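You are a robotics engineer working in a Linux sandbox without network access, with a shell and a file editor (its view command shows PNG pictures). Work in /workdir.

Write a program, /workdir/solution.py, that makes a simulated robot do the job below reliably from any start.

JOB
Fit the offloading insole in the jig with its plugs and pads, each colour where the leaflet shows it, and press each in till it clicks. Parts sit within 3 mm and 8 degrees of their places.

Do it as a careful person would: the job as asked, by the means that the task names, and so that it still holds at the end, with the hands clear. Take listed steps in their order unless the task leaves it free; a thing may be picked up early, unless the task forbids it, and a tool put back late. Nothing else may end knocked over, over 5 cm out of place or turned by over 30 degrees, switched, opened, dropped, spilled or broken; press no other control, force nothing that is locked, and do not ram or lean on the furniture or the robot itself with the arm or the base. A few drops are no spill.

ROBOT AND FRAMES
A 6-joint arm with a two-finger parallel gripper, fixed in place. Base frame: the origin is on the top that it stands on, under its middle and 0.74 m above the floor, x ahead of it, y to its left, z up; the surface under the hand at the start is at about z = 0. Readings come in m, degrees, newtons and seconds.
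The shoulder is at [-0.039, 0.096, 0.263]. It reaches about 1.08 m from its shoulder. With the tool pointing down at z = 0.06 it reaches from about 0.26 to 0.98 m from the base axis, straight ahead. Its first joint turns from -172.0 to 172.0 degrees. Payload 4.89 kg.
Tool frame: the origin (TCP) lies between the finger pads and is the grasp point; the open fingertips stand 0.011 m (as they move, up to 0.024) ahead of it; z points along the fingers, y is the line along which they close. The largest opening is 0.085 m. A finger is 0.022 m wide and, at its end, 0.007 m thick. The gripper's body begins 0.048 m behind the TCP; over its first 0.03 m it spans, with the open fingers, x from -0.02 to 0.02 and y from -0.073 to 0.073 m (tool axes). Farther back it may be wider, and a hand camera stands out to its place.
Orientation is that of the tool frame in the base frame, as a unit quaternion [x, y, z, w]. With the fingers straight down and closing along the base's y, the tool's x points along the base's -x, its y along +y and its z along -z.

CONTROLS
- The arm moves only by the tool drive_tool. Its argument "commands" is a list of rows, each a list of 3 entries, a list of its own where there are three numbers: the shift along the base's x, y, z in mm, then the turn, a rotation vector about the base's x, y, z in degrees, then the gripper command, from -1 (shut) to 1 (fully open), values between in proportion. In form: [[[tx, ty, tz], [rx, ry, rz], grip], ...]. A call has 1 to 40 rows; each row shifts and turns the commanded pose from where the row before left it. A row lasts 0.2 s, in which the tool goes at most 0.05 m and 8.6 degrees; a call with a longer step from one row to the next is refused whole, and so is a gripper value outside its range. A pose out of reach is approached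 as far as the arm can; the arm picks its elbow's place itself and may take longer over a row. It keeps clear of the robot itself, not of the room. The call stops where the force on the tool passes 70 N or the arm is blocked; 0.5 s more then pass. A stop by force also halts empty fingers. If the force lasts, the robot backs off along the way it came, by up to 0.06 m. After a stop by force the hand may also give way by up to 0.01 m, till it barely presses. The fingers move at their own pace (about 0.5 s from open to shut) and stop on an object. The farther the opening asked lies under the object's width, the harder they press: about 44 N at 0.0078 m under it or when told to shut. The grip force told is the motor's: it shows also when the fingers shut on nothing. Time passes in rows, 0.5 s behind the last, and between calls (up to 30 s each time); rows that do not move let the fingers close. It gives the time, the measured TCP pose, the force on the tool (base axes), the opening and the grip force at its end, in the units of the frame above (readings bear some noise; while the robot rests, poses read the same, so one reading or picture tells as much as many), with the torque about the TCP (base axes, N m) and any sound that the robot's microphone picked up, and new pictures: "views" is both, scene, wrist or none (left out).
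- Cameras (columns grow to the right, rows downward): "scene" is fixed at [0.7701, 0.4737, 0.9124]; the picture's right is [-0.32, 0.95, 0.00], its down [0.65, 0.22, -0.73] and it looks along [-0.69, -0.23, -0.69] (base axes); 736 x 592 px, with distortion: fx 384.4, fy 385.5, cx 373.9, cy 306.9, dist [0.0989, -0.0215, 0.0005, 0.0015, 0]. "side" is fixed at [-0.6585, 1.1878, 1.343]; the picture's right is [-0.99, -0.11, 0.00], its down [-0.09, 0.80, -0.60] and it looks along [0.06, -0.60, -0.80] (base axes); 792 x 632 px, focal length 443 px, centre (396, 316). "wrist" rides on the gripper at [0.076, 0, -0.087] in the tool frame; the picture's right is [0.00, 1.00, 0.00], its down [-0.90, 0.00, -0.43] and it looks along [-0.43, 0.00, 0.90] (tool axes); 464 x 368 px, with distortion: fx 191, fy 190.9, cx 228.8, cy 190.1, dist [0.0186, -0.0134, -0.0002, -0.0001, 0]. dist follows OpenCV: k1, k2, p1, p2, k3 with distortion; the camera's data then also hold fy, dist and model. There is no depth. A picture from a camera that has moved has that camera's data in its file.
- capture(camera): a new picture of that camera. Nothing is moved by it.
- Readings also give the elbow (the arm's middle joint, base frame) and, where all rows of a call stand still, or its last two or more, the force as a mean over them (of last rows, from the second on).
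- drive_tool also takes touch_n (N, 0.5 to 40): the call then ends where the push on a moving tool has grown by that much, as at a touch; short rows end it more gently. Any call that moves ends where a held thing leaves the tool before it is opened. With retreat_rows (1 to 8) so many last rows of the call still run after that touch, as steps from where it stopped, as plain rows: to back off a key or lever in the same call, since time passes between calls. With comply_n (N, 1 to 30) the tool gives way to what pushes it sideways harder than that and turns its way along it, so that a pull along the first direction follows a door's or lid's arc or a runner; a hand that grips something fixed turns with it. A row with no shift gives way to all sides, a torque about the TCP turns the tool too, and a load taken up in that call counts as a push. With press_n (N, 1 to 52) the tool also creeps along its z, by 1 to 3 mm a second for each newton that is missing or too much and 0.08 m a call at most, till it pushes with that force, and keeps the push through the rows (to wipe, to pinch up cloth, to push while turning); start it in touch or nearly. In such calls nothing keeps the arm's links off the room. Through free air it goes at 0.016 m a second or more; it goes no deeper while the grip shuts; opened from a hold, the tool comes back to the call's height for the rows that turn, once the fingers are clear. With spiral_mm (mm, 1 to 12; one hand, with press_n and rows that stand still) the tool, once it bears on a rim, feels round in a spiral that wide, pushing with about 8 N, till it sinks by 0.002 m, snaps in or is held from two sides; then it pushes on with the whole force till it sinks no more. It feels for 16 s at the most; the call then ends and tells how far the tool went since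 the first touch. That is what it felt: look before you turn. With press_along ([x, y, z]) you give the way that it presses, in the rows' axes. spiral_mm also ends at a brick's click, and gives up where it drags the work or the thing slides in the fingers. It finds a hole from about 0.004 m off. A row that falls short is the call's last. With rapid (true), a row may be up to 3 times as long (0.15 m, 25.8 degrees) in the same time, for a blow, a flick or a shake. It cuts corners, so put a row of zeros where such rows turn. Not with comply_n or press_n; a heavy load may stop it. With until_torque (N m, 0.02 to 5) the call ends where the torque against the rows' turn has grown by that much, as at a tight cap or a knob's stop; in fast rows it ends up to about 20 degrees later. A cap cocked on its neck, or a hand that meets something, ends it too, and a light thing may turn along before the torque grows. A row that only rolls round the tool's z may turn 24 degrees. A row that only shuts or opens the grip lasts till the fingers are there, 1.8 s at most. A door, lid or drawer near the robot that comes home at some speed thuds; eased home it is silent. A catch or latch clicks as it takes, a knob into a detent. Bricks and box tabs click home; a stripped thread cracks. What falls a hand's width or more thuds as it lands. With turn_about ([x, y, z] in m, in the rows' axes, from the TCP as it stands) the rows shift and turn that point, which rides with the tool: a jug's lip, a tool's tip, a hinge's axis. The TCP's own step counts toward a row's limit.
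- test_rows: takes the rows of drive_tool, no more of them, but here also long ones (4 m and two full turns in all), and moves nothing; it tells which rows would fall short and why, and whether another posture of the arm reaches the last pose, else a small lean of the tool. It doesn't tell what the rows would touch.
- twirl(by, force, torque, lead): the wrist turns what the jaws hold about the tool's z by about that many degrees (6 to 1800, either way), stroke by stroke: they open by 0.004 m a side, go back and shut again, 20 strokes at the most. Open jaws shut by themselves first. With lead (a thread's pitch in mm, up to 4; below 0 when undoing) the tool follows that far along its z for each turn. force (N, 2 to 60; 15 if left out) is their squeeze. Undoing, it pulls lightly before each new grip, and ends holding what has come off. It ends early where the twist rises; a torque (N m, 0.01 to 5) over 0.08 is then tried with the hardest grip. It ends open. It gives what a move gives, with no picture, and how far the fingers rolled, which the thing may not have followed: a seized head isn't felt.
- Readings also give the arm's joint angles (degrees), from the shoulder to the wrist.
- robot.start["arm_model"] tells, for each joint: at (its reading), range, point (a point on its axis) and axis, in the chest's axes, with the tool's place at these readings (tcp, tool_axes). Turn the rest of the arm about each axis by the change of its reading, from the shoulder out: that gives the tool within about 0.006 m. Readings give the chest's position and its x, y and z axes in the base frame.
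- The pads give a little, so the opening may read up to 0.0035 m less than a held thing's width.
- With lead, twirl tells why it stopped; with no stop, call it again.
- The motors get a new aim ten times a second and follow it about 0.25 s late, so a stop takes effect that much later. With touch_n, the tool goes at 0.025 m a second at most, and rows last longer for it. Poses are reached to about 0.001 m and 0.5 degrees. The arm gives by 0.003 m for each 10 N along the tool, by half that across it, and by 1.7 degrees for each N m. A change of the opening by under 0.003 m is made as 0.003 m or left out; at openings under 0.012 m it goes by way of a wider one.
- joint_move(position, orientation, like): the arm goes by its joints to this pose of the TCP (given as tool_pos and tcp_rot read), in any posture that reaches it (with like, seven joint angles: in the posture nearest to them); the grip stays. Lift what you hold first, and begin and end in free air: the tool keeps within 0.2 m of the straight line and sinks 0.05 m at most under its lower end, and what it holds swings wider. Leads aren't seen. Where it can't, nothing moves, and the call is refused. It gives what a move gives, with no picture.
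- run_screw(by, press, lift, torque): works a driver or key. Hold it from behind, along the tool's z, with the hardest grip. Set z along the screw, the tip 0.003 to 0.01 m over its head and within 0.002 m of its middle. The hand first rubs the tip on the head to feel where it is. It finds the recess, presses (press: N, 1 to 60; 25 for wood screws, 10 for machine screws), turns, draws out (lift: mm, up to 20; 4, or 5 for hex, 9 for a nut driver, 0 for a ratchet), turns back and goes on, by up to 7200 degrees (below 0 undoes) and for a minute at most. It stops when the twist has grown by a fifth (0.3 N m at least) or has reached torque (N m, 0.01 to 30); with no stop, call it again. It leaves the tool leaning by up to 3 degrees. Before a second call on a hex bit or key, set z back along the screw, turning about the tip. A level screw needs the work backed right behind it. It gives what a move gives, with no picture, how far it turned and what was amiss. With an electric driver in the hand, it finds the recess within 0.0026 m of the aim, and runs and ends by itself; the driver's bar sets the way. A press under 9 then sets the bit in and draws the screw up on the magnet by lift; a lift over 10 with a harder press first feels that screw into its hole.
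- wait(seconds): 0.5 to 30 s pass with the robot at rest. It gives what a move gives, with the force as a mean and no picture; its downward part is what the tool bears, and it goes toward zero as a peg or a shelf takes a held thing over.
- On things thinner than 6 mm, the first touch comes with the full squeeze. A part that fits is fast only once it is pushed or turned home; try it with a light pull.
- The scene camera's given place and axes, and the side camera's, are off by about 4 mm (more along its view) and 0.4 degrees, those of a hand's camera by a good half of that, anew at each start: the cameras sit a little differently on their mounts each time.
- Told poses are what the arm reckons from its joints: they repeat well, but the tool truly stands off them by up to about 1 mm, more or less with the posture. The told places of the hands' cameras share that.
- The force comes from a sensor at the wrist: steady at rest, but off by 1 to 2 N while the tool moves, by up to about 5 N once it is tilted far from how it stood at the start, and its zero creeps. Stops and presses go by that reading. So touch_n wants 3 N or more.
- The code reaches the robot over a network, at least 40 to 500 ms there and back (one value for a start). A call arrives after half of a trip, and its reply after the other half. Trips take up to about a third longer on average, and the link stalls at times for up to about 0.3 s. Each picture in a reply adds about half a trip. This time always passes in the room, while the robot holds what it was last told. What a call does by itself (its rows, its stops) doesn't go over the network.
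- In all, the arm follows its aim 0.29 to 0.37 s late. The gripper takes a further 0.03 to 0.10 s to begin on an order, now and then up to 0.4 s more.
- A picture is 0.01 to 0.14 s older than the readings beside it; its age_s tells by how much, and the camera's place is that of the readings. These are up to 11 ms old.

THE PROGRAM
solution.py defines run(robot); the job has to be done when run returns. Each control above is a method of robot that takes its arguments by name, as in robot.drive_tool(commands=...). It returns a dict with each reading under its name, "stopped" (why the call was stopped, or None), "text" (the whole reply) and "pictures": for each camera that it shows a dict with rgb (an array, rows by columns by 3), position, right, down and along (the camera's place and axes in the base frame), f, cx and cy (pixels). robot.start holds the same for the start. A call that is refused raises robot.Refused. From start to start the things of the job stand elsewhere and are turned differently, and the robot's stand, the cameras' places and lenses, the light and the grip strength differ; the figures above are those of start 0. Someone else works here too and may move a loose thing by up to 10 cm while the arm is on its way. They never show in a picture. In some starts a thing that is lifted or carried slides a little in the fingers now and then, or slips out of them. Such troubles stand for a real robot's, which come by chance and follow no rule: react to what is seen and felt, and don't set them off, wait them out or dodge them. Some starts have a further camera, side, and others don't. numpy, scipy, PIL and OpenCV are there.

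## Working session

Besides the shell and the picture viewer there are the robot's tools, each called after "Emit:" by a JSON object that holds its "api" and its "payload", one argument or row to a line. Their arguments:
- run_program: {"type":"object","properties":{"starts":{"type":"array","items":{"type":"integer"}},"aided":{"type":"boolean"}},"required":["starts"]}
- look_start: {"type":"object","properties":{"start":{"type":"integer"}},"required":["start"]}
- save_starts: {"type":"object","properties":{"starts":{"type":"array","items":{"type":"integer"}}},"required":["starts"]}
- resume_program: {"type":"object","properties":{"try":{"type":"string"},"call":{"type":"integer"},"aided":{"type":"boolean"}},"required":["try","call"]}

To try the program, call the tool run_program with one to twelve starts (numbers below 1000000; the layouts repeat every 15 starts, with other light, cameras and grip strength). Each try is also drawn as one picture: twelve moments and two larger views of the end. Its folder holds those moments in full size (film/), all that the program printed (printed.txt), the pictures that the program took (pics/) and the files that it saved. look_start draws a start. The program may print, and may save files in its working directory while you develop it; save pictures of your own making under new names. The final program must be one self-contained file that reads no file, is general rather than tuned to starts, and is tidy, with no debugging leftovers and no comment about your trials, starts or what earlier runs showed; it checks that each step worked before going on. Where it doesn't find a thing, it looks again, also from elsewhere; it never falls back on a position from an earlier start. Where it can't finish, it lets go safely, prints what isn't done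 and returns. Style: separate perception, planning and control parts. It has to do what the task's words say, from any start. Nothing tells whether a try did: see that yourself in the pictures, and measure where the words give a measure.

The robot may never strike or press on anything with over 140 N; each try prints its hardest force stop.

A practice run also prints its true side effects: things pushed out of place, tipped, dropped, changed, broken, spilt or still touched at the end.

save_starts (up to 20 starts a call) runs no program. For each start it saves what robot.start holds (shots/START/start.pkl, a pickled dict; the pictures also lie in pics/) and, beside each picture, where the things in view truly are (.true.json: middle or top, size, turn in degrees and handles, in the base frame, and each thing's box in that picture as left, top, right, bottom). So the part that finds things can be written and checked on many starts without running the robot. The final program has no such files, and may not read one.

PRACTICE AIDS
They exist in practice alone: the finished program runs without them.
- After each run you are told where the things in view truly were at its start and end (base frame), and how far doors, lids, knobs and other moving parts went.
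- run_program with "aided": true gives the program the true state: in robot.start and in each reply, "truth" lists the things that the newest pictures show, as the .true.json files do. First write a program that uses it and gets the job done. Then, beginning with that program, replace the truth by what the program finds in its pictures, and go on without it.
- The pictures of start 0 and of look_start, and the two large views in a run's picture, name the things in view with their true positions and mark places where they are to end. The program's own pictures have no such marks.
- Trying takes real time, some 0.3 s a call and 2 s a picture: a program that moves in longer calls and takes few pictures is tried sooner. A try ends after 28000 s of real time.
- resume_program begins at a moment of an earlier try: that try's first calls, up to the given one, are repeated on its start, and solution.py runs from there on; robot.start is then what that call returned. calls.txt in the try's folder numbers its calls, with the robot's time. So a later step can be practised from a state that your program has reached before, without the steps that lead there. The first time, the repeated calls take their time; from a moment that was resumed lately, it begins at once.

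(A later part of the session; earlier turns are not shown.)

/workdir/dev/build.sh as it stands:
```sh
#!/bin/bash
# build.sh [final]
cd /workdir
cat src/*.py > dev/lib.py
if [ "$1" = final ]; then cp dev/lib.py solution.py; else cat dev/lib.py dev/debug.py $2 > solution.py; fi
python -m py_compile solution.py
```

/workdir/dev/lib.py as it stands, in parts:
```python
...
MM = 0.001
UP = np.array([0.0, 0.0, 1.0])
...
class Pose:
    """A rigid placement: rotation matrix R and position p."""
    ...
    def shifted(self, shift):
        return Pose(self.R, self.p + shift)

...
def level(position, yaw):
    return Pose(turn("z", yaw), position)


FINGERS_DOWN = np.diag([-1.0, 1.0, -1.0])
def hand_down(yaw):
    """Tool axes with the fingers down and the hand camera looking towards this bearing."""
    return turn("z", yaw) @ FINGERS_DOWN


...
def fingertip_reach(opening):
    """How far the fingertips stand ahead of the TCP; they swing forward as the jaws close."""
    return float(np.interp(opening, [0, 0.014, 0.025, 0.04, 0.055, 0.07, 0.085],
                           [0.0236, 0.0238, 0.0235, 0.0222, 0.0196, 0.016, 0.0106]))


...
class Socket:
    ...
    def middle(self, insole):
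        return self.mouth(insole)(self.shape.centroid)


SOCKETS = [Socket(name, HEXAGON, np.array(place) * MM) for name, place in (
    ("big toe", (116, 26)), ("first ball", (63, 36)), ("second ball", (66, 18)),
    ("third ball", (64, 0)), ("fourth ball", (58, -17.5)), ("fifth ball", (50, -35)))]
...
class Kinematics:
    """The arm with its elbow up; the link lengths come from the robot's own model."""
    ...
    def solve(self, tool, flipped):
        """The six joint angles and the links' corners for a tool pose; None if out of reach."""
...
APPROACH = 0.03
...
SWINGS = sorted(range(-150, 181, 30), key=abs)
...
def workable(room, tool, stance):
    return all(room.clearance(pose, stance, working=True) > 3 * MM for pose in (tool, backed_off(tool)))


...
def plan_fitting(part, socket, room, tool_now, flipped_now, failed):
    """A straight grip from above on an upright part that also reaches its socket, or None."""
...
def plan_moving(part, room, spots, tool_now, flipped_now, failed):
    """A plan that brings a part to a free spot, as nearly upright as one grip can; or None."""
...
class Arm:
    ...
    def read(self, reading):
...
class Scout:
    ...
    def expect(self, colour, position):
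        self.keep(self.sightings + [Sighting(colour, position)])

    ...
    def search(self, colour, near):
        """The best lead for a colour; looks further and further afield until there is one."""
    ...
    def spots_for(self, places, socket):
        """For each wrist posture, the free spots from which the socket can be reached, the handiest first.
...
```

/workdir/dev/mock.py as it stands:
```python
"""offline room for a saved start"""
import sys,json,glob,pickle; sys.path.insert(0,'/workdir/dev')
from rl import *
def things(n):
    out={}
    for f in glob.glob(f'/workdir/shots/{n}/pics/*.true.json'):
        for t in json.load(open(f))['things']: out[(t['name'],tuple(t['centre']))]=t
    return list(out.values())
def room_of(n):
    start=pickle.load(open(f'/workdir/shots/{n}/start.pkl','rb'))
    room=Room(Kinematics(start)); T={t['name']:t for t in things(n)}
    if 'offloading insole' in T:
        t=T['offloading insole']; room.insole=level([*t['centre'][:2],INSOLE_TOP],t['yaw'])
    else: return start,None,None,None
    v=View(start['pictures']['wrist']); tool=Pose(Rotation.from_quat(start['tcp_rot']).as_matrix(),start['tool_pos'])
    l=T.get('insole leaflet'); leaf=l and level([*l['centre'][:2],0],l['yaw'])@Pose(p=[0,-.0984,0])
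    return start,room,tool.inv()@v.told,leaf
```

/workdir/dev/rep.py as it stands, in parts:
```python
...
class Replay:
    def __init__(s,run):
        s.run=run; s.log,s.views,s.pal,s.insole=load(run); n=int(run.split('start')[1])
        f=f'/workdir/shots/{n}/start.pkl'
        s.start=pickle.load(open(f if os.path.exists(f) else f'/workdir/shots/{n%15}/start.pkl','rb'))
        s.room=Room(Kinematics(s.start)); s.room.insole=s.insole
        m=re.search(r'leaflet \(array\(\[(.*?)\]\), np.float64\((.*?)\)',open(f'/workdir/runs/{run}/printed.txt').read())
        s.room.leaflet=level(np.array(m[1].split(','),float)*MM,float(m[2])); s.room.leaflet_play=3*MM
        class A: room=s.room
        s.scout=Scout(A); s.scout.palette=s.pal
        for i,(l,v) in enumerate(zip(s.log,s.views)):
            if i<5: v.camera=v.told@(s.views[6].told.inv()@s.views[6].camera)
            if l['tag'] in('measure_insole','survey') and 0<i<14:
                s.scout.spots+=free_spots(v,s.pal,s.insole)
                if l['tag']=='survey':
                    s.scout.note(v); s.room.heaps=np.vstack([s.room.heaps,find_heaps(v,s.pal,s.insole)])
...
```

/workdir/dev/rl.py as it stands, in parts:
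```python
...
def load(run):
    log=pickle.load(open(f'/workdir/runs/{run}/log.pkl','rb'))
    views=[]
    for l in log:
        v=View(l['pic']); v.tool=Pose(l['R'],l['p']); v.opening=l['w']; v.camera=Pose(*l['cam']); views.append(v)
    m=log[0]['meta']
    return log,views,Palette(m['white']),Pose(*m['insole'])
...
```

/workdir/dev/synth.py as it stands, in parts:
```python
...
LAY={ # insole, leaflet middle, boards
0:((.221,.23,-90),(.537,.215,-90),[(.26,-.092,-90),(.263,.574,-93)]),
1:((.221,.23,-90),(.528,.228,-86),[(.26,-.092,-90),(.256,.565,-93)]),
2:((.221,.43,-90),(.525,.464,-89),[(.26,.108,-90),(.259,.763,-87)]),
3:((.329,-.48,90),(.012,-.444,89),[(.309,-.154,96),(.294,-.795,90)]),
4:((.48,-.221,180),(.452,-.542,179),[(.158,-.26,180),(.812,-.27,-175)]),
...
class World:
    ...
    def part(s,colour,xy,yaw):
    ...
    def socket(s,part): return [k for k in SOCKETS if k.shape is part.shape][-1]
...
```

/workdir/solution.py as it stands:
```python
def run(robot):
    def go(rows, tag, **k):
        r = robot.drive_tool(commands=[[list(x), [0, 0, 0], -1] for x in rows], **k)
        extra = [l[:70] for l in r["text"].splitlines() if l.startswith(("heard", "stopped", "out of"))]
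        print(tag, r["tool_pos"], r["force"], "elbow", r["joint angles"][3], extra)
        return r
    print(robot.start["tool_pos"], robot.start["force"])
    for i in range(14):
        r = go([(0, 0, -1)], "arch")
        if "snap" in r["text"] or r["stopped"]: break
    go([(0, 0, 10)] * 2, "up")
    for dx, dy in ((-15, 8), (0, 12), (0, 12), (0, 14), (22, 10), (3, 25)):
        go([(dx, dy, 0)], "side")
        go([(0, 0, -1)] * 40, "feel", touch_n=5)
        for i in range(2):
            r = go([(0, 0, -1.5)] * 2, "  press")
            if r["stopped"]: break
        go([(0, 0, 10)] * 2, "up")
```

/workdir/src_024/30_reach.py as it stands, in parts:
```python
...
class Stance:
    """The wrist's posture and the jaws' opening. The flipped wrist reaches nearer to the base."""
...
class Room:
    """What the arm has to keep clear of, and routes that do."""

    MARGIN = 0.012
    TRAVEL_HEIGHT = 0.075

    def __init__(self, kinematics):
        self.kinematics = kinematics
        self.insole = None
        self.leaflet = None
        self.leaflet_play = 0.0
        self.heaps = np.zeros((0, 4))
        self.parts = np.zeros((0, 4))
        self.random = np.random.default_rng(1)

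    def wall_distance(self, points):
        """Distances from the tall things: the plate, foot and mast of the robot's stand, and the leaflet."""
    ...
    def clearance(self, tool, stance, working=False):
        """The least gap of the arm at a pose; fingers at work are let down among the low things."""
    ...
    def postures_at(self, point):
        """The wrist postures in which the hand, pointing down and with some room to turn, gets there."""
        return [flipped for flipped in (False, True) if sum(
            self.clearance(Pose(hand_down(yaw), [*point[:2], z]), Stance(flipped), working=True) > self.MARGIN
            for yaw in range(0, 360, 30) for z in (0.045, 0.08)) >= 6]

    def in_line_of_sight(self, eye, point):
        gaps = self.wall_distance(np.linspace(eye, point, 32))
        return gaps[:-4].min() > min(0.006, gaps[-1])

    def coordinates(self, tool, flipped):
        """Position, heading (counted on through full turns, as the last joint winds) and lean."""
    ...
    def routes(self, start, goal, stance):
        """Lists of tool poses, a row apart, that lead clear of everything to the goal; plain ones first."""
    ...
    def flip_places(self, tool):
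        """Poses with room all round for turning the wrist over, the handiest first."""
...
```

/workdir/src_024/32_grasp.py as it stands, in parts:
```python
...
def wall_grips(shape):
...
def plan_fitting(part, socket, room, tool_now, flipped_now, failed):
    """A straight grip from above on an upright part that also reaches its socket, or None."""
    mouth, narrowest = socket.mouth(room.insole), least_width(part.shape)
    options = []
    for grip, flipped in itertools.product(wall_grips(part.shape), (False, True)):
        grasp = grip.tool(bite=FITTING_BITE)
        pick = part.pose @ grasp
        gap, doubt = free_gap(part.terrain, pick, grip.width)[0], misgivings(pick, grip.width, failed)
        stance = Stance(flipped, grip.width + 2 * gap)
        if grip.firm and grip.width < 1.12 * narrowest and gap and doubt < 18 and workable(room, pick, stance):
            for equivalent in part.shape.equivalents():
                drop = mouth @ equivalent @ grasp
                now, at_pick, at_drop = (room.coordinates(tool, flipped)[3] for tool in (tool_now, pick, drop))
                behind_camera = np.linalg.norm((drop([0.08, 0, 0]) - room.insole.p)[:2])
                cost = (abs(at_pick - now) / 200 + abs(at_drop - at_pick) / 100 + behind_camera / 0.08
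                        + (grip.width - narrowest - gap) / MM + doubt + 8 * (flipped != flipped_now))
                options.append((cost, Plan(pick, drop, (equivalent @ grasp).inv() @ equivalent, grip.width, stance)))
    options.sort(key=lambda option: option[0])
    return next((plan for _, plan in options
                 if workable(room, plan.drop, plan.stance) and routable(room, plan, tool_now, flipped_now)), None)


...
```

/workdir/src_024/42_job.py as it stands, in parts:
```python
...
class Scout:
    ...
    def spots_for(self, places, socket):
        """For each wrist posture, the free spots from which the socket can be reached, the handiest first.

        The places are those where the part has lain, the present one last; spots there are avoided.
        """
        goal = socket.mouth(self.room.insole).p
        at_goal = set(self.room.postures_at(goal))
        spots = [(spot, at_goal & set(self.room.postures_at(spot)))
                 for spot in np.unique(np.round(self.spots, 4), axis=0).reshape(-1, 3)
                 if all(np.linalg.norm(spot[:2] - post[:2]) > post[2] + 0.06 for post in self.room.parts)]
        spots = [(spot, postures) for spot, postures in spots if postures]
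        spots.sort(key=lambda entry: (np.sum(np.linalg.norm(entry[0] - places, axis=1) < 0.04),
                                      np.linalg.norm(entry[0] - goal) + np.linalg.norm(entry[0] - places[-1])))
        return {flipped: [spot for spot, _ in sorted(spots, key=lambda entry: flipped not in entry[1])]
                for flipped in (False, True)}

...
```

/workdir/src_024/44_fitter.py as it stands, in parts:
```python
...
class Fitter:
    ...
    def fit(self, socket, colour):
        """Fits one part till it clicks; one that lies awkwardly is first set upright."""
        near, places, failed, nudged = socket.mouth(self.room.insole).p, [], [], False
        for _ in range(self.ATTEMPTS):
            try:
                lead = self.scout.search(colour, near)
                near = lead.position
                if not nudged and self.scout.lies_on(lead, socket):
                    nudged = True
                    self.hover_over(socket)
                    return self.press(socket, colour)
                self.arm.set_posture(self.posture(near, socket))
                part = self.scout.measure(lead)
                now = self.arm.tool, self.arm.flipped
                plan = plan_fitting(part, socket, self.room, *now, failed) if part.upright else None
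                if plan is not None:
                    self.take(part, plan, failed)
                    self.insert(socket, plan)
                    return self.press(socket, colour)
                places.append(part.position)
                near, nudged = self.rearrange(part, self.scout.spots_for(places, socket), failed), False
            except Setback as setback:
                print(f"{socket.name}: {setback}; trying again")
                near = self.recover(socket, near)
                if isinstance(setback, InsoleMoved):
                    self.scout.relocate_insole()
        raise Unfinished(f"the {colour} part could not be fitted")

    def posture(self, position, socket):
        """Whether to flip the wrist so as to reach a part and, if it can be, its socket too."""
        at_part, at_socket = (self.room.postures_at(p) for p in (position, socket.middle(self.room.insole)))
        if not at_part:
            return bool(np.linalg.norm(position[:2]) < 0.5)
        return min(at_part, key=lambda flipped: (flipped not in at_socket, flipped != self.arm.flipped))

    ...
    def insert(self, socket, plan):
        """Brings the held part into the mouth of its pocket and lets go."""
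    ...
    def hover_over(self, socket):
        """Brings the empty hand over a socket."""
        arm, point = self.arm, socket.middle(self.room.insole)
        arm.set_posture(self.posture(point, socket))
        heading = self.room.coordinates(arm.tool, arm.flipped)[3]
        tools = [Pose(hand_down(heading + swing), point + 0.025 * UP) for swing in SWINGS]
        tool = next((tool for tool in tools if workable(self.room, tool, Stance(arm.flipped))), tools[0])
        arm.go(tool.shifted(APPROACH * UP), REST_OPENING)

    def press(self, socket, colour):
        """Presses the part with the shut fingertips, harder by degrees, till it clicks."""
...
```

Emit:
{"api": "resume_program", "payload": {
  "try": "025_start121",
  "call": 545
}}

```text
start 121: the program ran to its end; ended at 1064 s after 36 calls; force stops 1, the hardest at 74 N; side effects: none; picture: runs/031_start121/film.png
truly, at the start (base frame, m): heel plug middle [0.327, 0.611, 0.013], turned -18.0 degrees; arch pad middle [0.399, 0.572, 0.015], turned -21.0 degrees; side wedge middle [0.307, -0.144, 0.014], turned 4.0 degrees; forefoot dome middle [0.36, 0.048, 0.014], turned -102.0 degrees; toe bar middle [0.221, 0.613, 0.014], turned 42.0 degrees; soft plug middle [0.384, -0.013, 0.013], turned 131.0 degrees; medium plug middle [0.319, 0.689, 0.013], turned 120.0 degrees; firm plug middle [0.348, -0.236, 0.007], turned -160.0 degrees; firm plug middle [0.183, 0.489, 0.013], turned -78.0 degrees; soft plug middle [0.126, 0.637, 0.013], turned -112.0 degrees; insole leaflet middle [0.528, 0.228, 0.133], turned -86.0 degrees; offloading insole middle [0.221, 0.23, 0.017], turned -90.0 degrees; insole jig middle [0.225, 0.23, 0.01], turned -90.0 degrees
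truly, at the end (base frame, m): heel plug middle [0.22, 0.338, 0.019], turned -7.0 degrees; arch pad middle [0.234, 0.263, 0.023], turned -90.0 degrees; side wedge middle [0.199, 0.265, 0.026], turned -90.0 degrees; forefoot dome middle [0.359, 0.05, 0.014], turned -102.0 degrees; toe bar middle [0.221, 0.613, 0.014], turned 42.0 degrees; firm plug middle [0.203, 0.172, 0.019], turned -30.0 degrees; insole jig middle [0.225, 0.23, 0.01], turned -90.0 degrees; offloading insole middle [0.221, 0.23, 0.017], turned -90.0 degrees; insole left board middle [0.256, 0.566, 0.004], turned -93.0 degrees; insole leaflet middle [0.528, 0.228, 0.133], turned -86.0 degrees; blue shorts middle [0.548, 0.633, 0.032], its own corners (two of the hem, then the upper outer ends) [[0.508, 0.674, 0.001], [0.536, 0.547, 0.002], [0.585, 0.582, 0.002], [0.595, 0.718, 0.001]], the middle of its top edge [0.656, 0.629, 0.004], 23% lying open; insole right board middle [0.26, -0.091, 0.004], turned -90.0 degrees
-0.6, 0.5, -0.2] elbow 153.6 ['heard: snap', 'stopped in row 1: the force on the tool passed its limit at 74 N (the ']
up [0.2344, 0.2606, 0.0742] [-0.4, 0.0, 0.3] elbow 153.0 []
side [0.2195, 0.268, 0.0743] [-0.1, 0.0, 0.1] elbow 153.2 []
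feel [0.2198, 0.2684, 0.0526] [-0.6, 0.0, 1.1] elbow 153.8 ['stopped in row 25: the force on the tool changed by as much as was ask']
  press [0.2201, 0.2685, 0.0524] [-1.1, -0.5, 9.8] elbow 153.8 []
  press [0.2202, 0.2687, 0.0522] [-0.7, -2.7, 19.1] elbow 153.8 []
up [0.2195, 0.2683, 0.0664] [-0.5, 0.0, -0.2] elbow 153.5 []
side [0.2191, 0.2809, 0.0666] [-0.2, -0.3, 0.1] elbow 151.8 []
feel [0.2194, 0.2805, 0.0524] [-0.5, 0.3, 1.1] elbow 152.2 ['stopped in row 16: the force on the tool changed by as much as was ask']
  press [0.2196, 0.2806, 0.0522] [-2.1, -0.2, 9.9] elbow 152.2 []
  press [0.2204, 0.2808, 0.0521] [-1.2, 0.1, 19.2] elbow 152.2 []
up [0.2192, 0.2803, 0.0662] [0.0, 0.8, -0.1] elbow 151.9 []
side [0.2195, 0.2924, 0.0663] [-0.6, 0.2, 0.3] elbow 150.1 []
feel [0.2198, 0.2927, 0.0514] [-0.1, 0.5, 1.0] elbow 150.5 ['stopped in row 17: the force on the tool changed by as much as was ask']
  press [0.22, 0.2928, 0.0512] [-1.6, -0.2, 9.9] elbow 150.5 []
  press [0.2203, 0.2926, 0.051] [-1.6, 1.8, 18.8] elbow 150.6 []
up [0.2192, 0.2923, 0.0653] [-0.2, 0.1, 0.1] elbow 150.3 []
side [0.2189, 0.3064, 0.0655] [-0.9, 0.0, 0.4] elbow 148.3 []
feel [0.2192, 0.3064, 0.0471] [-1.0, 0.3, 0.8] elbow 148.7 ['stopped in row 22: the force on the tool changed by as much as was ask']
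  press [0.2193, 0.3062, 0.0472] [-0.2, -0.7, 0.7] elbow 148.8 []
  press [0.2192, 0.306, 0.047] [-0.6, -3.8, 13.3] elbow 148.8 []
up [0.219, 0.3064, 0.064] [0.1, -0.2, 0.0] elbow 148.4 []
side [0.2416, 0.3161, 0.064] [-0.3, 0.4, 0.2] elbow 145.3 []
feel [0.2421, 0.3166, 0.0475] [0.7, -0.2, 0.3] elbow 145.6 ['stopped in row 20: the force on the tool changed by as much as was ask']
  press [0.2421, 0.3166, 0.0471] [-1.0, -2.9, 11.9] elbow 145.7 []
  press [0.2418, 0.3164, 0.047] [-5.0, -6.9, 29.1] elbow 145.7 []
up [0.2413, 0.3161, 0.0614] [0.4, -0.3, 0.3] elbow 145.4 []
side [0.244, 0.342, 0.0617] [-0.7, 0.3, 0.4] elbow 141.6 []
feel [0.2448, 0.3418, 0.0471] [0.3, -0.1, 1.2] elbow 141.9 ['stopped in row 17: the force on the tool changed by as much as was ask']
  press [0.2451, 0.3419, 0.047] [0.0, -1.8, 7.4] elbow 142.0 []
  press [0.2448, 0.3416, 0.0469] [-0.4, -1.8, 16.3] elbow 142.1 []
up [0.2444, 0.3413, 0.061] [-0.6, 0.2, -0.1] elbow 141.7 []
```

```bash
cd /workdir && head -12 runs/031_start121/printed.txt | cut -c1-200; for f in runs/01[789]*/printed.txt runs/026*/printed.txt; do echo "$(echo $f | cut -d/ -f2) $(grep 'heard: snap' $f | sed -E 's/.*\] \[.*, (.*)\] z.*/\1/' | tr '\n' ' ')"; done
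```

```text
[0.234, 0.2594, 0.0562] [0.1, 0.0, 0.0]
arch [0.2341, 0.2595, 0.0561] [-0.3, -0.3, 3.1] elbow 153.8 []
arch [0.2343, 0.2596, 0.056] [-0.4, -0.4, 6.0] elbow 153.8 []
arch [0.2349, 0.26, 0.0558] [-0.8, -0.6, 9.6] elbow 153.8 []
arch [0.235, 0.2601, 0.0557] [-2.6, -0.9, 13.4] elbow 153.7 []
arch [0.2346, 0.2605, 0.0553] [-0.6, 0.5, -0.2] elbow 153.6 ['heard: snap', 'stopped in row 1: the force on the tool passed its limit at 74 N (the ']
up [0.2344, 0.2606, 0.0742] [-0.4, 0.0, 0.3] elbow 153.0 []
side [0.2195, 0.268, 0.0743] [-0.1, 0.0, 0.1] elbow 153.2 []
feel [0.2198, 0.2684, 0.0526] [-0.6, 0.0, 1.1] elbow 153.8 ['stopped in row 25: the force on the tool changed by as much as was ask']
  press [0.2201, 0.2685, 0.0524] [-1.1, -0.5, 9.8] elbow 153.8 []
  press [0.2202, 0.2687, 0.0522] [-0.7, -2.7, 19.1] elbow 153.8 []
up [0.2195, 0.2683, 0.0664] [-0.5, 0.0, -0.2] elbow 153.5 []
017_start1 23.6 16.6 16.1 25.6 18.4 14.8 33.9 19.4 14.1 33.2 16.3 
017_start11 21.8 22.1 13.9 22.3 21.4 14.0 40.9 18.0 29.0 36.3 26.0 
017_start2 19.4 30.3 15.5 16.1 24.3 23.4 29.9 14.9 31.7 32.6 39.1 
017_start7 23.1 32.7 23.7 16.4 43.5 28.4 37.5 33.9 30.1 
018_start12 16.0 34.8 16.5 15.6 16.6 15.4 25.2 30.7 15.5 14.9 31.5 
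018_start3 23.3 22.9 13.8 28.5 22.6 19.8 19.7 26.2 28.4 19.8 27.9 
018_start7 23.3 21.0 15.6 17.2 23.2 17.1 44.6 20.6 30.3 33.5 29.0 
018_start9 14.7 30.3 13.6 14.7 14.9 43.2 19.4 34.7 21.2 21.3 
019_start23 15.3 15.6 15.6 19.1 1.5 1.5 35.3 12.3 31.9 4.3 16.5 
019_start25 13.9 24.7 25.1 17.6 16.7 24.4 24.5 19.8 29.7 21.6 30.3 
019_start28 15.9 1.9 23.9 15.6 15.5 24.9 21.9 14.3 24.2 23.1 14.8 
019_start9 16.5 31.1 13.3 15.5 15.0 22.3 36.3 13.9 35.9 21.8 21.8 
026_start121 25.0 17.7 16.4 17.0 22.7 16.6 18.1 22.6 2.1 25.0 13.3 
```

```bash
cd /workdir && cat > dev/x_snap.py <<'E'
def run(robot):
    def go(rows, tag, **k):
        r = robot.drive_tool(commands=[[list(x[:3]), list(x[3:]) or [0, 0, 0], -1] for x in rows], **k)
        extra = [l[:70] for l in r["text"].splitlines() if l.startswith(("heard", "stopped", "out of"))]
        print(tag, r["tool_pos"], r["force"], "elbow", r["joint angles"][3], extra)
        return r
    s = robot.start
    if FLIP:
        go([(0, 0, 30)] * 4, "up")
        r = robot.joint_move(position=[0.234, 0.30, 0.176], orientation=s["tcp_rot"], like=[31, 15, 0, 120, -45, -90, -70])
        print(r["joint angles"])
        go([(0, -20.2, 0)] * 2 + [(0, 0, -28)] * 4, "down")
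        go([(0, 0, -1)] * 20, "feel", touch_n=5)
    if SHIFT:
        go([(0, 0, 8), SHIFT], "up")
        go([(0, 0, -1)] * 20, "feel", touch_n=5)
    for i in range(6):
        r = go([(0, 0, -1.5)] * 2, "arch", **OPT)
        if "snap" in r["text"] or r["stopped"]: break
    go([(0, 0, 10)] * 2, "up")
E
(echo "FLIP, SHIFT, OPT = True, None, {}"; cat dev/x_snap.py) > solution.py
```

```text
(no output)
```

Emit:
{"api": "resume_program", "payload": {
  "try": "025_start121",
  "call": 545
}}

```text
start 121: the program ran to its end; ended at 1015 s after 8 calls; force stops 0; side effects: none; picture: runs/032_start121/film.png
truly, at the start (base frame, m): heel plug middle [0.327, 0.611, 0.013], turned -18.0 degrees; arch pad middle [0.399, 0.572, 0.015], turned -21.0 degrees; side wedge middle [0.307, -0.144, 0.014], turned 4.0 degrees; forefoot dome middle [0.36, 0.048, 0.014], turned -102.0 degrees; toe bar middle [0.221, 0.613, 0.014], turned 42.0 degrees; soft plug middle [0.384, -0.013, 0.013], turned 131.0 degrees; medium plug middle [0.319, 0.689, 0.013], turned 120.0 degrees; firm plug middle [0.348, -0.236, 0.007], turned -160.0 degrees; firm plug middle [0.183, 0.489, 0.013], turned -78.0 degrees; soft plug middle [0.126, 0.637, 0.013], turned -112.0 degrees; insole leaflet middle [0.528, 0.228, 0.133], turned -86.0 degrees; offloading insole middle [0.221, 0.23, 0.017], turned -90.0 degrees; insole jig middle [0.225, 0.23, 0.01], turned -90.0 degrees
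truly, at the end (base frame, m): heel plug middle [0.22, 0.338, 0.019], turned -7.0 degrees; arch pad middle [0.234, 0.262, 0.023], turned -90.0 degrees; side wedge middle [0.199, 0.265, 0.026], turned -90.0 degrees; forefoot dome middle [0.359, 0.05, 0.014], turned -102.0 degrees; toe bar middle [0.221, 0.613, 0.014], turned 42.0 degrees; offloading insole middle [0.22, 0.23, 0.017], turned -90.0 degrees; insole jig middle [0.225, 0.23, 0.01], turned -90.0 degrees; insole leaflet middle [0.528, 0.228, 0.133], turned -86.0 degrees; insole left board middle [0.256, 0.566, 0.004], turned -93.0 degrees; insole right board middle [0.26, -0.091, 0.004], turned -90.0 degrees
up [0.2343, 0.2597, 0.1759] [-0.3, -0.5, 0.3] elbow 146.0 []
[37.2, 16.7, 0.0, 113.5, -50.2, -90.1, -63.6]
down [0.2338, 0.2598, 0.0643] [-0.6, 0.2, 0.0] elbow 123.7 []
feel [0.234, 0.2598, 0.0559] [0.1, 0.3, 1.4] elbow 123.9 ['stopped in row 11: the force on the tool changed by as much as was ask']
arch [0.234, 0.2598, 0.0557] [0.1, 0.0, 9.1] elbow 123.8 []
arch [0.2339, 0.2595, 0.0555] [0.3, -0.3, 17.7] elbow 123.8 []
arch [0.2343, 0.2599, 0.0545] [1.9, 1.5, 23.3] elbow 123.8 ['heard: snap']
up [0.2341, 0.2598, 0.0668] [-0.1, 0.4, 0.2] elbow 123.7 []
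```

```bash
cd /workdir && (echo "FLIP, SHIFT, OPT = False, (0, 0, 0), {}"; cat dev/x_snap.py) > solution.py
```

```text
(no output)
```

Emit:
{"api": "resume_program", "payload": {
  "try": "025_start121",
  "call": 545
}}

```text
start 121: the program ran to its end; ended at 1005 s after 4 calls; force stops 0; side effects: none; picture: runs/033_start121/film.png
truly, at the start (base frame, m): heel plug middle [0.327, 0.611, 0.013], turned -18.0 degrees; arch pad middle [0.399, 0.572, 0.015], turned -21.0 degrees; side wedge middle [0.307, -0.144, 0.014], turned 4.0 degrees; forefoot dome middle [0.36, 0.048, 0.014], turned -102.0 degrees; toe bar middle [0.221, 0.613, 0.014], turned 42.0 degrees; soft plug middle [0.384, -0.013, 0.013], turned 131.0 degrees; medium plug middle [0.319, 0.689, 0.013], turned 120.0 degrees; firm plug middle [0.348, -0.236, 0.007], turned -160.0 degrees; firm plug middle [0.183, 0.489, 0.013], turned -78.0 degrees; soft plug middle [0.126, 0.637, 0.013], turned -112.0 degrees; insole leaflet middle [0.528, 0.228, 0.133], turned -86.0 degrees; offloading insole middle [0.221, 0.23, 0.017], turned -90.0 degrees; insole jig middle [0.225, 0.23, 0.01], turned -90.0 degrees
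truly, at the end (base frame, m): heel plug middle [0.22, 0.338, 0.019], turned -7.0 degrees; arch pad middle [0.234, 0.262, 0.023], turned -90.0 degrees; side wedge middle [0.199, 0.265, 0.026], turned -90.0 degrees; forefoot dome middle [0.359, 0.05, 0.014], turned -102.0 degrees; toe bar middle [0.221, 0.613, 0.014], turned 42.0 degrees; offloading insole middle [0.22, 0.23, 0.017], turned -90.0 degrees; insole jig middle [0.225, 0.23, 0.01], turned -90.0 degrees; insole leaflet middle [0.528, 0.228, 0.133], turned -86.0 degrees; insole left board middle [0.256, 0.566, 0.004], turned -93.0 degrees; insole right board middle [0.26, -0.091, 0.004], turned -90.0 degrees
up [0.2341, 0.2595, 0.064] [0.4, 0.1, 0.3] elbow 153.6 []
feel [0.2342, 0.2594, 0.0561] [0.0, 0.4, 1.1] elbow 153.9 ['stopped in row 11: the force on the tool changed by as much as was ask']
arch [0.2342, 0.2599, 0.0548] [-6.5, -3.2, 32.4] elbow 153.9 ['heard: snap']
up [0.2342, 0.2598, 0.073] [-0.3, -0.3, 0.1] elbow 153.3 []
```

```bash
cd /workdir/dev && cat > t35.py <<'E'
from lib import *
import re,glob,pickle
rows=[]
for f in sorted(glob.glob('/workdir/runs/01[5-9]*/printed.txt')+glob.glob('/workdir/runs/026*/printed.txt')):
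    n=int(f.split('start')[1].split('/')[0]); K=Kinematics(pickle.load(open(f'/workdir/shots/{n%15}/start.pkl','rb')))
    T=[float(l.split()[1]) for l in open(f.replace('printed','calls'))]
    fl=False; tf=None; snap=None
    for l in open(f):
        m=re.search(r'calibrate \[.*?\] \[(.*?)\] (\S+)',l)
        if m: ins=level(np.array(m[1].split(),float)*MM,float(m[2]))
        m=re.search(r'flip to (\w+)',l)
        if m: fl=m[1]=='True'
        m=re.match(r'\[\s*([\d.]+) .*feel in bed_in',l)
        if m: tf=float(m[1])
        m=re.match(r"\[\s*([\d.]+) .*snap'\] \[(.*?)\]",l)
        if m: snap=(float(m[1]),np.array(m[2].split(','),float))
        m=re.match(r'(.*): the \w+ part clicked',l)
        if m and snap and tf:
            s=[s for s in SOCKETS if s.name==m[1]][0]
            steps=sum(tf+.06<t<snap[0]+.06 for t in T)
            sol=K.solve(Pose(hand_down(0),s.middle(ins)+.027*UP),fl)
            if sol and 0<steps<7: rows.append((fl,sol[0][2],steps,snap[1][2],snap[1][2]-(9.3*steps-3.5),n,m[1]))
            snap=tf=None
import collections
for fl in (0,1):
    for lo in range(20,160,5):
        r=[x for x in rows if x[0]==fl and lo<=x[1]<lo+5]
        if r: print('flipped' if fl else 'normal ',lo,len(r),' '.join('%+.0f'%x[4] for x in r))
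E
python3 t35.py
```

```text
normal  95 4 -8 -8 -11 -5
normal  100 1 -5
normal  105 3 -9 -6 -8
normal  110 7 -5 -9 -6 -4 -5 -9 -7
normal  115 7 -8 -3 -3 -2 -9 -5 -8
normal  120 11 -4 -3 -7 -2 -3 -6 -1 -2 -8 -1 -7
normal  125 12 -5 -2 -0 -7 -2 -1 -7 -2 -2 -1 -5 -8
normal  130 12 -6 -2 -7 -4 -5 -6 -1 -4 -3 -3 -3 -3
normal  135 9 -0 -1 -4 -3 -0 -0 -2 +0 -0
normal  140 19 +0 +2 +0 -3 +0 +1 -0 -1 +1 +1 -3 +2 -0 -3 +0 -0 +1 -3 +3
normal  145 14 +6 +1 +1 +2 +3 -0 -5 -1 +0 +2 -0 +0 +1 -1
normal  150 8 +19 +24 +8 +13 -4 -4 -4 -4
normal  155 2 +11 -11
flipped 75 2 -8 -8
flipped 80 3 -5 -8 -6
flipped 85 1 -5
flipped 90 3 -3 -3 -0
flipped 95 3 -6 -3 -3
flipped 100 5 -3 -4 -3 -2 -2
flipped 105 8 -3 -3 +0 -1 -4 -5 -3 -2
flipped 110 5 -4 -2 -1 +0 -1
flipped 115 3 -2 -1 -1
flipped 120 5 +1 +0 +0 -4 -0
flipped 125 12 +1 +1 +1 -1 -5 -3 +0 -5 -1 +0 +0 -2
flipped 130 18 +1 +1 -2 +1 +1 +0 +1 +2 +1 +1 -2 +0 -3 +1 +0 -1 +3 -2
flipped 135 14 +1 +1 +2 -1 +0 +1 +3 -0 +1 +2 +1 +2 +1 -2
flipped 140 22 +1 +2 -0 -1 +1 -5 -2 -1 +1 -0 +1 +0 +0 -0 -1 +2 -0 -3 +1 +2 +2 +1
```

```bash
cd /workdir && python3 - <<'E'
import re
def sub(f,a,b):
    s=open(f).read(); assert s.count(a)==1,(f,a,s.count(a)); open(f,'w').write(s.replace(a,b))
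sub('src/30_reach.py','''    TRAVEL_HEIGHT = 0.075
''','''    TRAVEL_HEIGHT = 0.075
    TIGHT_ELBOW = 145
''')
sub('src/30_reach.py','''    def in_line_of_sight(self''','''    def postures_for(self, socket):
        """The wrist postures to work at a socket in; with a tightly folded elbow the arm presses unevenly."""
        tool = Pose(FINGERS_DOWN, socket.middle(self.insole) + fingertip_reach(0) * UP)
        postures = self.postures_at(tool.p) or [False, True]
        solutions = {flipped: self.kinematics.solve(tool, flipped) for flipped in postures}
        return [flipped for flipped, found in solutions.items() if found and found[0][2] < self.TIGHT_ELBOW] or postures

    def in_line_of_sight(self''')
sub('src/32_grasp.py','itertools.product(wall_grips(part.shape), (False, True)):','itertools.product(wall_grips(part.shape), room.postures_for(socket)):')
sub('src/42_job.py','at_goal = set(self.room.postures_at(goal))','at_goal = set(self.room.postures_for(socket))')
sub('src/44_fitter.py','at_part, at_socket = (self.room.postures_at(p) for p in (position, socket.middle(self.room.insole)))','at_part, at_socket = self.room.postures_at(position), self.room.postures_for(socket)')
E
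dev/build.sh final; awk 'length>120' solution.py | wc -l; cat dev/synth.py
```

```text
0
"""synthetic layouts: is there a plan for a part moved by 6-10 cm?"""
import sys,time,importlib; sys.path.insert(0,'/workdir/dev')
from mock import *
LAY={ # insole, leaflet middle, boards
0:((.221,.23,-90),(.537,.215,-90),[(.26,-.092,-90),(.263,.574,-93)]),
1:((.221,.23,-90),(.528,.228,-86),[(.26,-.092,-90),(.256,.565,-93)]),
2:((.221,.43,-90),(.525,.464,-89),[(.26,.108,-90),(.259,.763,-87)]),
3:((.329,-.48,90),(.012,-.444,89),[(.309,-.154,96),(.294,-.795,90)]),
4:((.48,-.221,180),(.452,-.542,179),[(.158,-.26,180),(.812,-.27,-175)]),
5:((.107,.572,-135),(.333,.364,-140),[(-.131,.307,-136),(.362,.772,-135)]),
6:((.48,-.221,180),(.481,-.52,177),[(.158,-.26,180),(.802,-.26,180)]),
7:((.43,-.221,180),(.41,-.521,-177),[(.115,-.258,180),(.752,-.26,180)]),
8:((.425,.112,-135),(.633,-.123,-136),[(.224,-.138,-135),(.687,.322,-144)]),
9:((.48,-.221,180),(.507,-.533,178),[(.158,-.26,180),(.802,-.26,180)])}
ORDER='pink green purple teal orange red yellow blue blue yellow red'.split()
PARTS={
0:[(.375,.432),(.398,.647),(.304,-.144),(.383,-.205),(.245,.624),(.263,-.038),(.289,.59),(.326,-.199),(.189,.498),(.185,-.052),(.192,.633)],
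1:[(.328,.611),(.399,.572),(.307,-.144),(.36,.048),(.221,.613),(.384,-.013),(.319,.689),(.348,-.236),(.183,.489),(.185,-.052),(.127,.637)],
2:[(.307,.865),(.303,.783),(.328,.101),(.401,-.017),(.234,.879),(.388,.077),(.352,.89),(.305,-.036),(.193,.679),(.185,.148),(.081,.711)],
3:[(.244,-.813),(.145,-.908),(.26,-.223),(.255,-.055),(.325,-.847),(.145,-.292),(.206,-.685),(.174,-.139),(.364,-.715),(.388,-.186),(.404,-.857)],
4:[(.871,-.283),(.835,-.409),(.184,-.39),(.284,-.346),(.934,-.169),(.063,-.263),(.946,-.372),(.143,-.265),(.726,-.208),(.198,-.185),(.873,-.232)],
6:[(.679,-.347),(.767,-.432),(.138,-.385),(.116,-.325),(.921,-.207),(.878,-.095),(.932,-.261),(.722,-.19),(.722,-.19),(.198,-.185),(.878,-.095)],
7:[(.869,-.403),(.789,-.404),(.16,-.369),(.071,-.35),(.822,-.217),(-.015,-.313),(.621,-.368),(.145,-.265),(.672,-.19),(.155,-.183),(.879,-.227)],
9:[(.942,-.308),(.653,-.376),(.197,-.319),(.047,-.386),(.916,-.152),(.148,-.375),(.881,-.349),(.012,-.276),(.722,-.19),(.198,-.185),(.901,-.232)]}
BOARD=np.array([[-.134,-.135],[.134,-.135],[.134,.135],[-.134,.135]])
START=pickle.load(open('/workdir/shots/0/start.pkl','rb'))
class World:
    def __init__(s,L):
        i,l,b=LAY[L]; s.room=Room(Kinematics(START)); s.room.insole=s.insole=level([*i[:2],INSOLE_TOP],i[2])
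        s.room.leaflet=level([*l[:2],0],l[2])@Pose(p=[0,-.0984,0]); s.room.leaflet_play=3*MM
        s.boards=[level([*x[:2],0],x[2])(at_height(BOARD,0)) for x in b]
        class A: room=s.room
        s.scout=Scout(A)
        places=[(x,.14,0) for x in(-.1,-.05,0,.05,.1)]+[(sd*x,y,BOARD_TOP) for sd in(-1,1) for x in(.25,.31,.37) for y in(-.04,.01,.06,.11)]
        s.scout.spots=[p for p in (s.insole([x,y,z-INSOLE_TOP]) for x,y,z in places) if s.room.wall_distance((p*[1,1,0]+.08*UP)[None])[0]>.05]
        s.tool=Pose(hand_down(i[2]+90),s.insole.p+.15*UP)
        s.flipped=s.room.clearance(s.tool,Stance(False))<.005
        if s.flipped and s.room.clearance(s.tool,Stance(True))<.005: s.tool=s.room.flip_places(s.tool)[0]; s.flipped=False
    def board_depth(s,p): return max(cv2.pointPolygonTest(np.float32(b[:,:2]),(float(p[0]),float(p[1])),True) for b in s.boards)
    def part(s,colour,xy,yaw):
        sh=SHAPE_OF[colour]; on=s.board_depth(xy)>0; pose=level([*xy,BOARD_TOP*on],yaw); pts=pose(sh.points)
        if not on and max(map(s.board_depth,pts))>0: return None
        if np.linalg.norm(pts[:,:2],axis=1).min()<.108: return None
        q=s.insole.inv()(pts)
        if ((np.abs(q[:,0])<.163)&(q[:,1]>-.07)&(q[:,1]<.078)).any(): return None
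        q=s.room.leaflet.inv()(pts)
        if ((np.abs(q[:,0])<.21)&(q[:,1]>0)&(q[:,1]<.2)).any(): return None
        t=Terrain.__new__(Terrain); t.low=pose.p[:2]-t.REACH; h=np.zeros((180,180),np.float32)
        for b in s.boards: paint(h,b,t.low,t.CELL,BOARD_TOP)
        paint(h,s.insole(at_height(JIG,0)),t.low,t.CELL,JIG_TOP); paint(h,s.insole(at_height(INSOLE_EDGE*[1.06,1.15],0)),t.low,t.CELL,INSOLE_TOP)
        t.heights=cv2.dilate(h,cv2.getStructuringElement(cv2.MORPH_ELLIPSE,(5,5)))
        return Part(colour,sh,pose,t,True)
    def socket(s,part): return [k for k in SOCKETS if k.shape is part.shape][-1]
    def plan(s,part):
        k=s.socket(part)
        p=plan_fitting(part,k,s.room,s.tool,s.flipped,[])
        if p: return 'fit',p
        p=plan_moving(part,s.room,s.scout.spots_for([part.position],k),s.tool,s.flipped,[])
        if p: return 'move',p
        p=plan_pushing(part,s.room,s.tool,s.flipped,[])
        return ('push',p) if p else ('NONE',None)
def samples(L,n):
    w=World(L); rng=np.random.default_rng(L)
    for c,xy in zip(ORDER,PARTS[L]):
        k=0
        for _ in range(200):
            a=rng.uniform(0,2*np.pi); p=np.array(xy)+rng.uniform(.06,.1)*np.array([np.cos(a),np.sin(a)]); yaw=rng.uniform(0,360)
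            part=w.part(c,p,yaw)
            if part is None or (w.board_depth(p)>0)!=(w.board_depth(xy)>0): continue
            yield w,part; k+=1
            if k==n: break
if __name__=='__main__':
    for L in eval(sys.argv[1]):
        for w,part in samples(L,int(sys.argv[2])):
            t=time.time(); kind,p=w.plan(part)
            print(L,kind,part.colour,'%.4f %.4f %.1f'%(*part.pose.p[:2],part.pose.yaw),'edge %.0f plate %.0f'%(w.board_depth(part.pose.p)/MM,box_distance(part.pose.p[:2],[-.125,-.217],[.152,.127])/MM),'t %.1f'%(time.time()-t),flush=True)
```

```bash
cd /workdir/dev && cat > t36.py <<'E'
from synth import *
LAY.update({10:((.221,.23,-90),(.533,.198,-91),[(.26,-.092,-90),(.26,.552,-90)]),
12:((.221,.23,-90),(.528,.194,-90),[(.26,-.092,-90),(.256,.547,-88)]),
13:((.39,.077,-135),(.622,-.129,-138),[(.192,-.175,-134),(.645,.277,-135)]),
14:((.46,.148,-135),(.683,-.07,-138),[(.26,-.107,-135),(.716,.348,-135)])})
rng=np.random.default_rng(0)
for L in eval(sys.argv[1]):
    w=World(L); out=[]; changed=[]
    for k in SOCKETS:
        m=k.middle(w.insole); a=w.room.postures_at(m); b=w.room.postures_for(k)
        out.append('/'.join('nf'[f]+'%.0f'%w.room.kinematics.solve(Pose(FINGERS_DOWN,m+.024*UP),f)[0][2]+('' if f in b else 'x') for f in a))
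        if a!=b: changed.append(k)
    print(L,' '.join(out),flush=True)
    for k in changed:
        colour=[c for c in SHAPE_OF if SHAPE_OF[c] is k.shape][0]; res=[]
        for trial in range(int(sys.argv[2])):
            part=None
            while part is None:
                b=w.boards[trial%2]; xy=b.mean(axis=0)[:2]+rng.uniform(-.1,.1,2); part=w.part(colour,xy,rng.uniform(0,360))
            places=[]; s=''; tool,fl=w.tool,w.flipped
            for _ in range(4):
                p=plan_fitting(part,k,w.room,tool,fl,[])
                if p: s+='F'; break
                places.append(part.position)
                p=plan_moving(part,w.room,w.scout.spots_for(places,k),tool,fl,[])
                if not p: s+='NONE'; break
                s+='m'; q=p.drop@p.hold; tool,fl=p.drop.shifted(.08*UP),p.stance.flipped; part=w.part(colour,q.p[:2],q.yaw)
                if part is None: s+='?'; break
            res.append(s)
        print('    ',k.name,' '.join(res),flush=True)
E
(timeout 560 python3 t36.py "[0,1,2,3,4,5,7,10]" 8 > /tmp/a.txt 2>&1 &  timeout 560 python3 t36.py "[8,12,13,14]" 6 > /tmp/b.txt 2>&1; wait); cat /tmp/a.txt /tmp/b.txt
```

```text
0 f141 f134 f137 f139 f140 f141 n145/f113 f126 n154x/f124 f144 f134
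     arch F mF F mF F mF F F
1 f141 f134 f137 f139 f140 f141 n145/f113 f126 n154x/f124 f144 f134
     arch F mF F mF F F F F
2 n146x/f115 n138/f106 n140/f108 n141/f109 n141/f109 n140/f109 n114/f76 n126/f92 n126/f91 n145x/f114 n135/f102
     big toe F mmmm mF mmmm F mmmm F mmmm
     toe bar F mmmm F mmmm F mmmm F mmmm
3 n134/f102 n128/f94 n127/f92 n125/f90 n123/f87 n120/f84 n99 n108/f68 n112/f73 n128/f94 n120/f83
4 n142/f110 n134/f101 n136/f104 n137/f105 n138/f106 n138/f106 n112/f73 n125/f90 n123/f88 n142/f110 n132/f99
5 n129/f95 n124/f89 n122/f87 n120/f84 n117/f80 n114/f76 n96 n104 n109/f69 n122/f86 n115/f77
7 n148x/f117 n140/f109 n143/f111 n144/f113 n145/f114 n145x/f114 n120/f84 n132/f99 n130/f97 n148x/f118 n139/f107
     big toe mF mmmF mF mmmF mF mmmF F mmmF
     fifth ball mF mmmF F mmmF F mmmF F mmmF
     toe bar mF mmmF mF mmmm F mmmF mF mmmF
10 f141 f134 f137 f139 f140 f141 n145/f113 f126 n154x/f124 f144 f134
     arch F F F mF F mF mF F
8 n156x/f126 n149x/f118 n151x/f120 n152x/f122 n153x/f123 n153x/f123 n128/f93 n140/f108 n138/f106 f127 n147x/f116
     big toe F mF F mmF F mF
     first ball mF mF F mmF F mmF
     second ball mF mmF F mmF mF mmF
     third ball F mmF F mmF mF mmF
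     fourth ball mF mmF F mmF mF mmF
     fifth ball F mmF mF mmF F mmF
     forefoot dome mF mmF F mmF F mF
12 f141 f134 f137 f139 f140 f141 n145/f113 f126 n154x/f124 f144 f134
     arch F F F mF F mF
13 f132 n155x/f125 f127 f129 f130 f130 n135/f102 n147x/f116 n145/f114 f134 n154x/f123
     first ball mF mF mF mF F F
     side wedge mmF F F mF F mF
     forefoot dome F mF mF mF F mF
14 n150x/f119 n142/f111 n144/f113 n145x/f114 n146x/f115 n146x/f115 n120/f84 n132/f99 n131/f97 n150x/f119 n140/f108
     big toe F mmmm F mmmm mF mmmm
     third ball F mmmm mF mmmm F mmmm
     fourth ball mF mmmm mF mmmm F mmmm
     fifth ball F mmmm F mmmm F mmmm
     toe bar F mmmF F mmmm F mmmm
```

```bash
cd /workdir && cp src_024/*.py src/ && python3 - <<'E'
def sub(f,a,b):
    s=open(f).read(); assert s.count(a)==1,(f,a,s.count(a)); open(f,'w').write(s.replace(a,b))
sub('src/30_reach.py','''    TRAVEL_HEIGHT = 0.075
''','''    TRAVEL_HEIGHT = 0.075
    TIGHT_ELBOW = 147
''')
sub('src/30_reach.py','''    def in_line_of_sight(self''','''    def pressing_postures(self, point):
        """The wrist postures to press in at a point; with a tightly folded elbow the arm gives unevenly."""
        postures, tool = self.postures_at(point), Pose(FINGERS_DOWN, point + fingertip_reach(0) * UP)
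        solutions = {flipped: self.kinematics.solve(tool, flipped) for flipped in postures}
        return [flipped for flipped, found in solutions.items() if found and found[0][2] < self.TIGHT_ELBOW] or postures

    def in_line_of_sight(self''')
sub('src/44_fitter.py','at_part, at_socket = (self.room.postures_at(p) for p in (position, socket.middle(self.room.insole)))',
 'at_part = self.room.postures_at(position)\n        at_socket = self.room.pressing_postures(socket.middle(self.room.insole))')
sub('src/44_fitter.py','so as to reach a part and, if it can be, its socket too.','so as to reach a part and, if it can be, to press at its socket too.')
sub('src/44_fitter.py','''                    self.insert(socket, plan)
                    return self.press(socket, colour)
''','''                    self.insert(socket, plan)
                    near = socket.middle(self.room.insole)
                    if self.posture(near, socket) != self.arm.flipped:
                        self.scout.expect(colour, near)
                        self.hover_over(socket)
                    return self.press(socket, colour)
''')
sub('src/44_fitter.py','"""Brings the empty hand over a socket."""','"""Brings the empty hand over a socket, in a posture for pressing."""')
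E
dev/build.sh final; awk 'length>120' solution.py | wc -l; diff -r src_024 src
cd dev && cat > t37.py <<'E'
from synth import *
LAY.update({10:((.221,.23,-90),(.533,.198,-91),[(.26,-.092,-90),(.26,.552,-90)]),
12:((.221,.23,-90),(.528,.194,-90),[(.26,-.092,-90),(.256,.547,-88)]),
13:((.39,.077,-135),(.622,-.129,-138),[(.192,-.175,-134),(.645,.277,-135)]),
14:((.46,.148,-135),(.683,-.07,-138),[(.26,-.107,-135),(.716,.348,-135)])})
for L in sorted(LAY):
    w=World(L); r=w.room
    for k in SOCKETS:
        m=k.middle(w.insole); a=r.postures_at(m); b=r.pressing_postures(m)
        if a==b: continue
        place=r.flip_places(Pose(hand_down(0),m+.05*UP))[0]
        heading=r.coordinates(place,True)[3]
        tools=[Pose(hand_down(heading+s),m+.025*UP) for s in SWINGS]
        ok=[t for t in tools if workable(r,t,Stance(True))]
        t=ok[0]
        print(L,k.name,a,b,'flip at',np.round(place.p,2),'wall %.2f'%r.wall_distance(place.p[None]+.05*UP)[0],len(ok),'clear %.0f'%(r.clearance(t,Stance(True,0),True)/MM),'route',len(next(r.routes(place,t.shifted(APPROACH*UP),Stance(True)))))
E
python3 t37.py
```

```text
0
diff -r src_024/30_reach.py src/30_reach.py
95a96
>     TIGHT_ELBOW = 147
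158a160,165
> 
>     def pressing_postures(self, point):
>         """The wrist postures to press in at a point; with a tightly folded elbow the arm gives unevenly."""
>         postures, tool = self.postures_at(point), Pose(FINGERS_DOWN, point + fingertip_reach(0) * UP)
>         solutions = {flipped: self.kinematics.solve(tool, flipped) for flipped in postures}
>         return [flipped for flipped, found in solutions.items() if found and found[0][2] < self.TIGHT_ELBOW] or postures
diff -r src_024/44_fitter.py src/44_fitter.py
37a38,41
>                     near = socket.middle(self.room.insole)
>                     if self.posture(near, socket) != self.arm.flipped:
>                         self.scout.expect(colour, near)
>                         self.hover_over(socket)
49,50c53,55
<         """Whether to flip the wrist so as to reach a part and, if it can be, its socket too."""
<         at_part, at_socket = (self.room.postures_at(p) for p in (position, socket.middle(self.room.insole)))
---
>         """Whether to flip the wrist so as to reach a part and, if it can be, to press at its socket too."""
>         at_part = self.room.postures_at(position)
>         at_socket = self.room.pressing_postures(socket.middle(self.room.insole))
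203c208
<         """Brings the empty hand over a socket."""
---
>         """Brings the empty hand over a socket, in a posture for pressing."""
0 arch [False, True] [True] flip at [0.13 0.39 0.18] wall 0.30 11 clear 32 route 5
1 arch [False, True] [True] flip at [0.13 0.39 0.18] wall 0.30 11 clear 32 route 5
7 big toe [False, True] [True] flip at [ 0.44 -0.14  0.18] wall 0.31 11 clear 32 route 5
7 toe bar [False, True] [True] flip at [ 0.44 -0.14  0.18] wall 0.31 12 clear 32 route 5
8 big toe [False, True] [True] flip at [0.44 0.14 0.18] wall 0.31 11 clear 32 route 5
8 first ball [False, True] [True] flip at [0.44 0.14 0.18] wall 0.31 12 clear 32 route 4
8 second ball [False, True] [True] flip at [0.44 0.14 0.18] wall 0.31 12 clear 32 route 4
8 third ball [False, True] [True] flip at [0.44 0.14 0.18] wall 0.31 12 clear 32 route 4
8 fourth ball [False, True] [True] flip at [0.44 0.14 0.18] wall 0.31 12 clear 32 route 4
8 fifth ball [False, True] [True] flip at [0.44 0.14 0.18] wall 0.31 11 clear 32 route 4
10 arch [False, True] [True] flip at [0.13 0.39 0.18] wall 0.30 11 clear 32 route 5
12 arch [False, True] [True] flip at [0.13 0.39 0.18] wall 0.30 11 clear 32 route 5
13 first ball [False, True] [True] flip at [0.44 0.14 0.18] wall 0.31 11 clear 32 route 5
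13 forefoot dome [False, True] [True] flip at [0.44 0.14 0.18] wall 0.31 12 clear 32 route 4
14 big toe [False, True] [True] flip at [0.44 0.14 0.18] wall 0.30 12 clear 32 route 4
14 toe bar [False, True] [True] flip at [0.44 0.14 0.18] wall 0.30 11 clear 32 route 4
```

```bash
cd /workdir && dev/build.sh final && python3 -c "import solution" && rm -rf src_034 && cp -r src src_034 && md5sum solution.py
```

```text
2e44253c004ec9061a920cc621ee184e  solution.py
```

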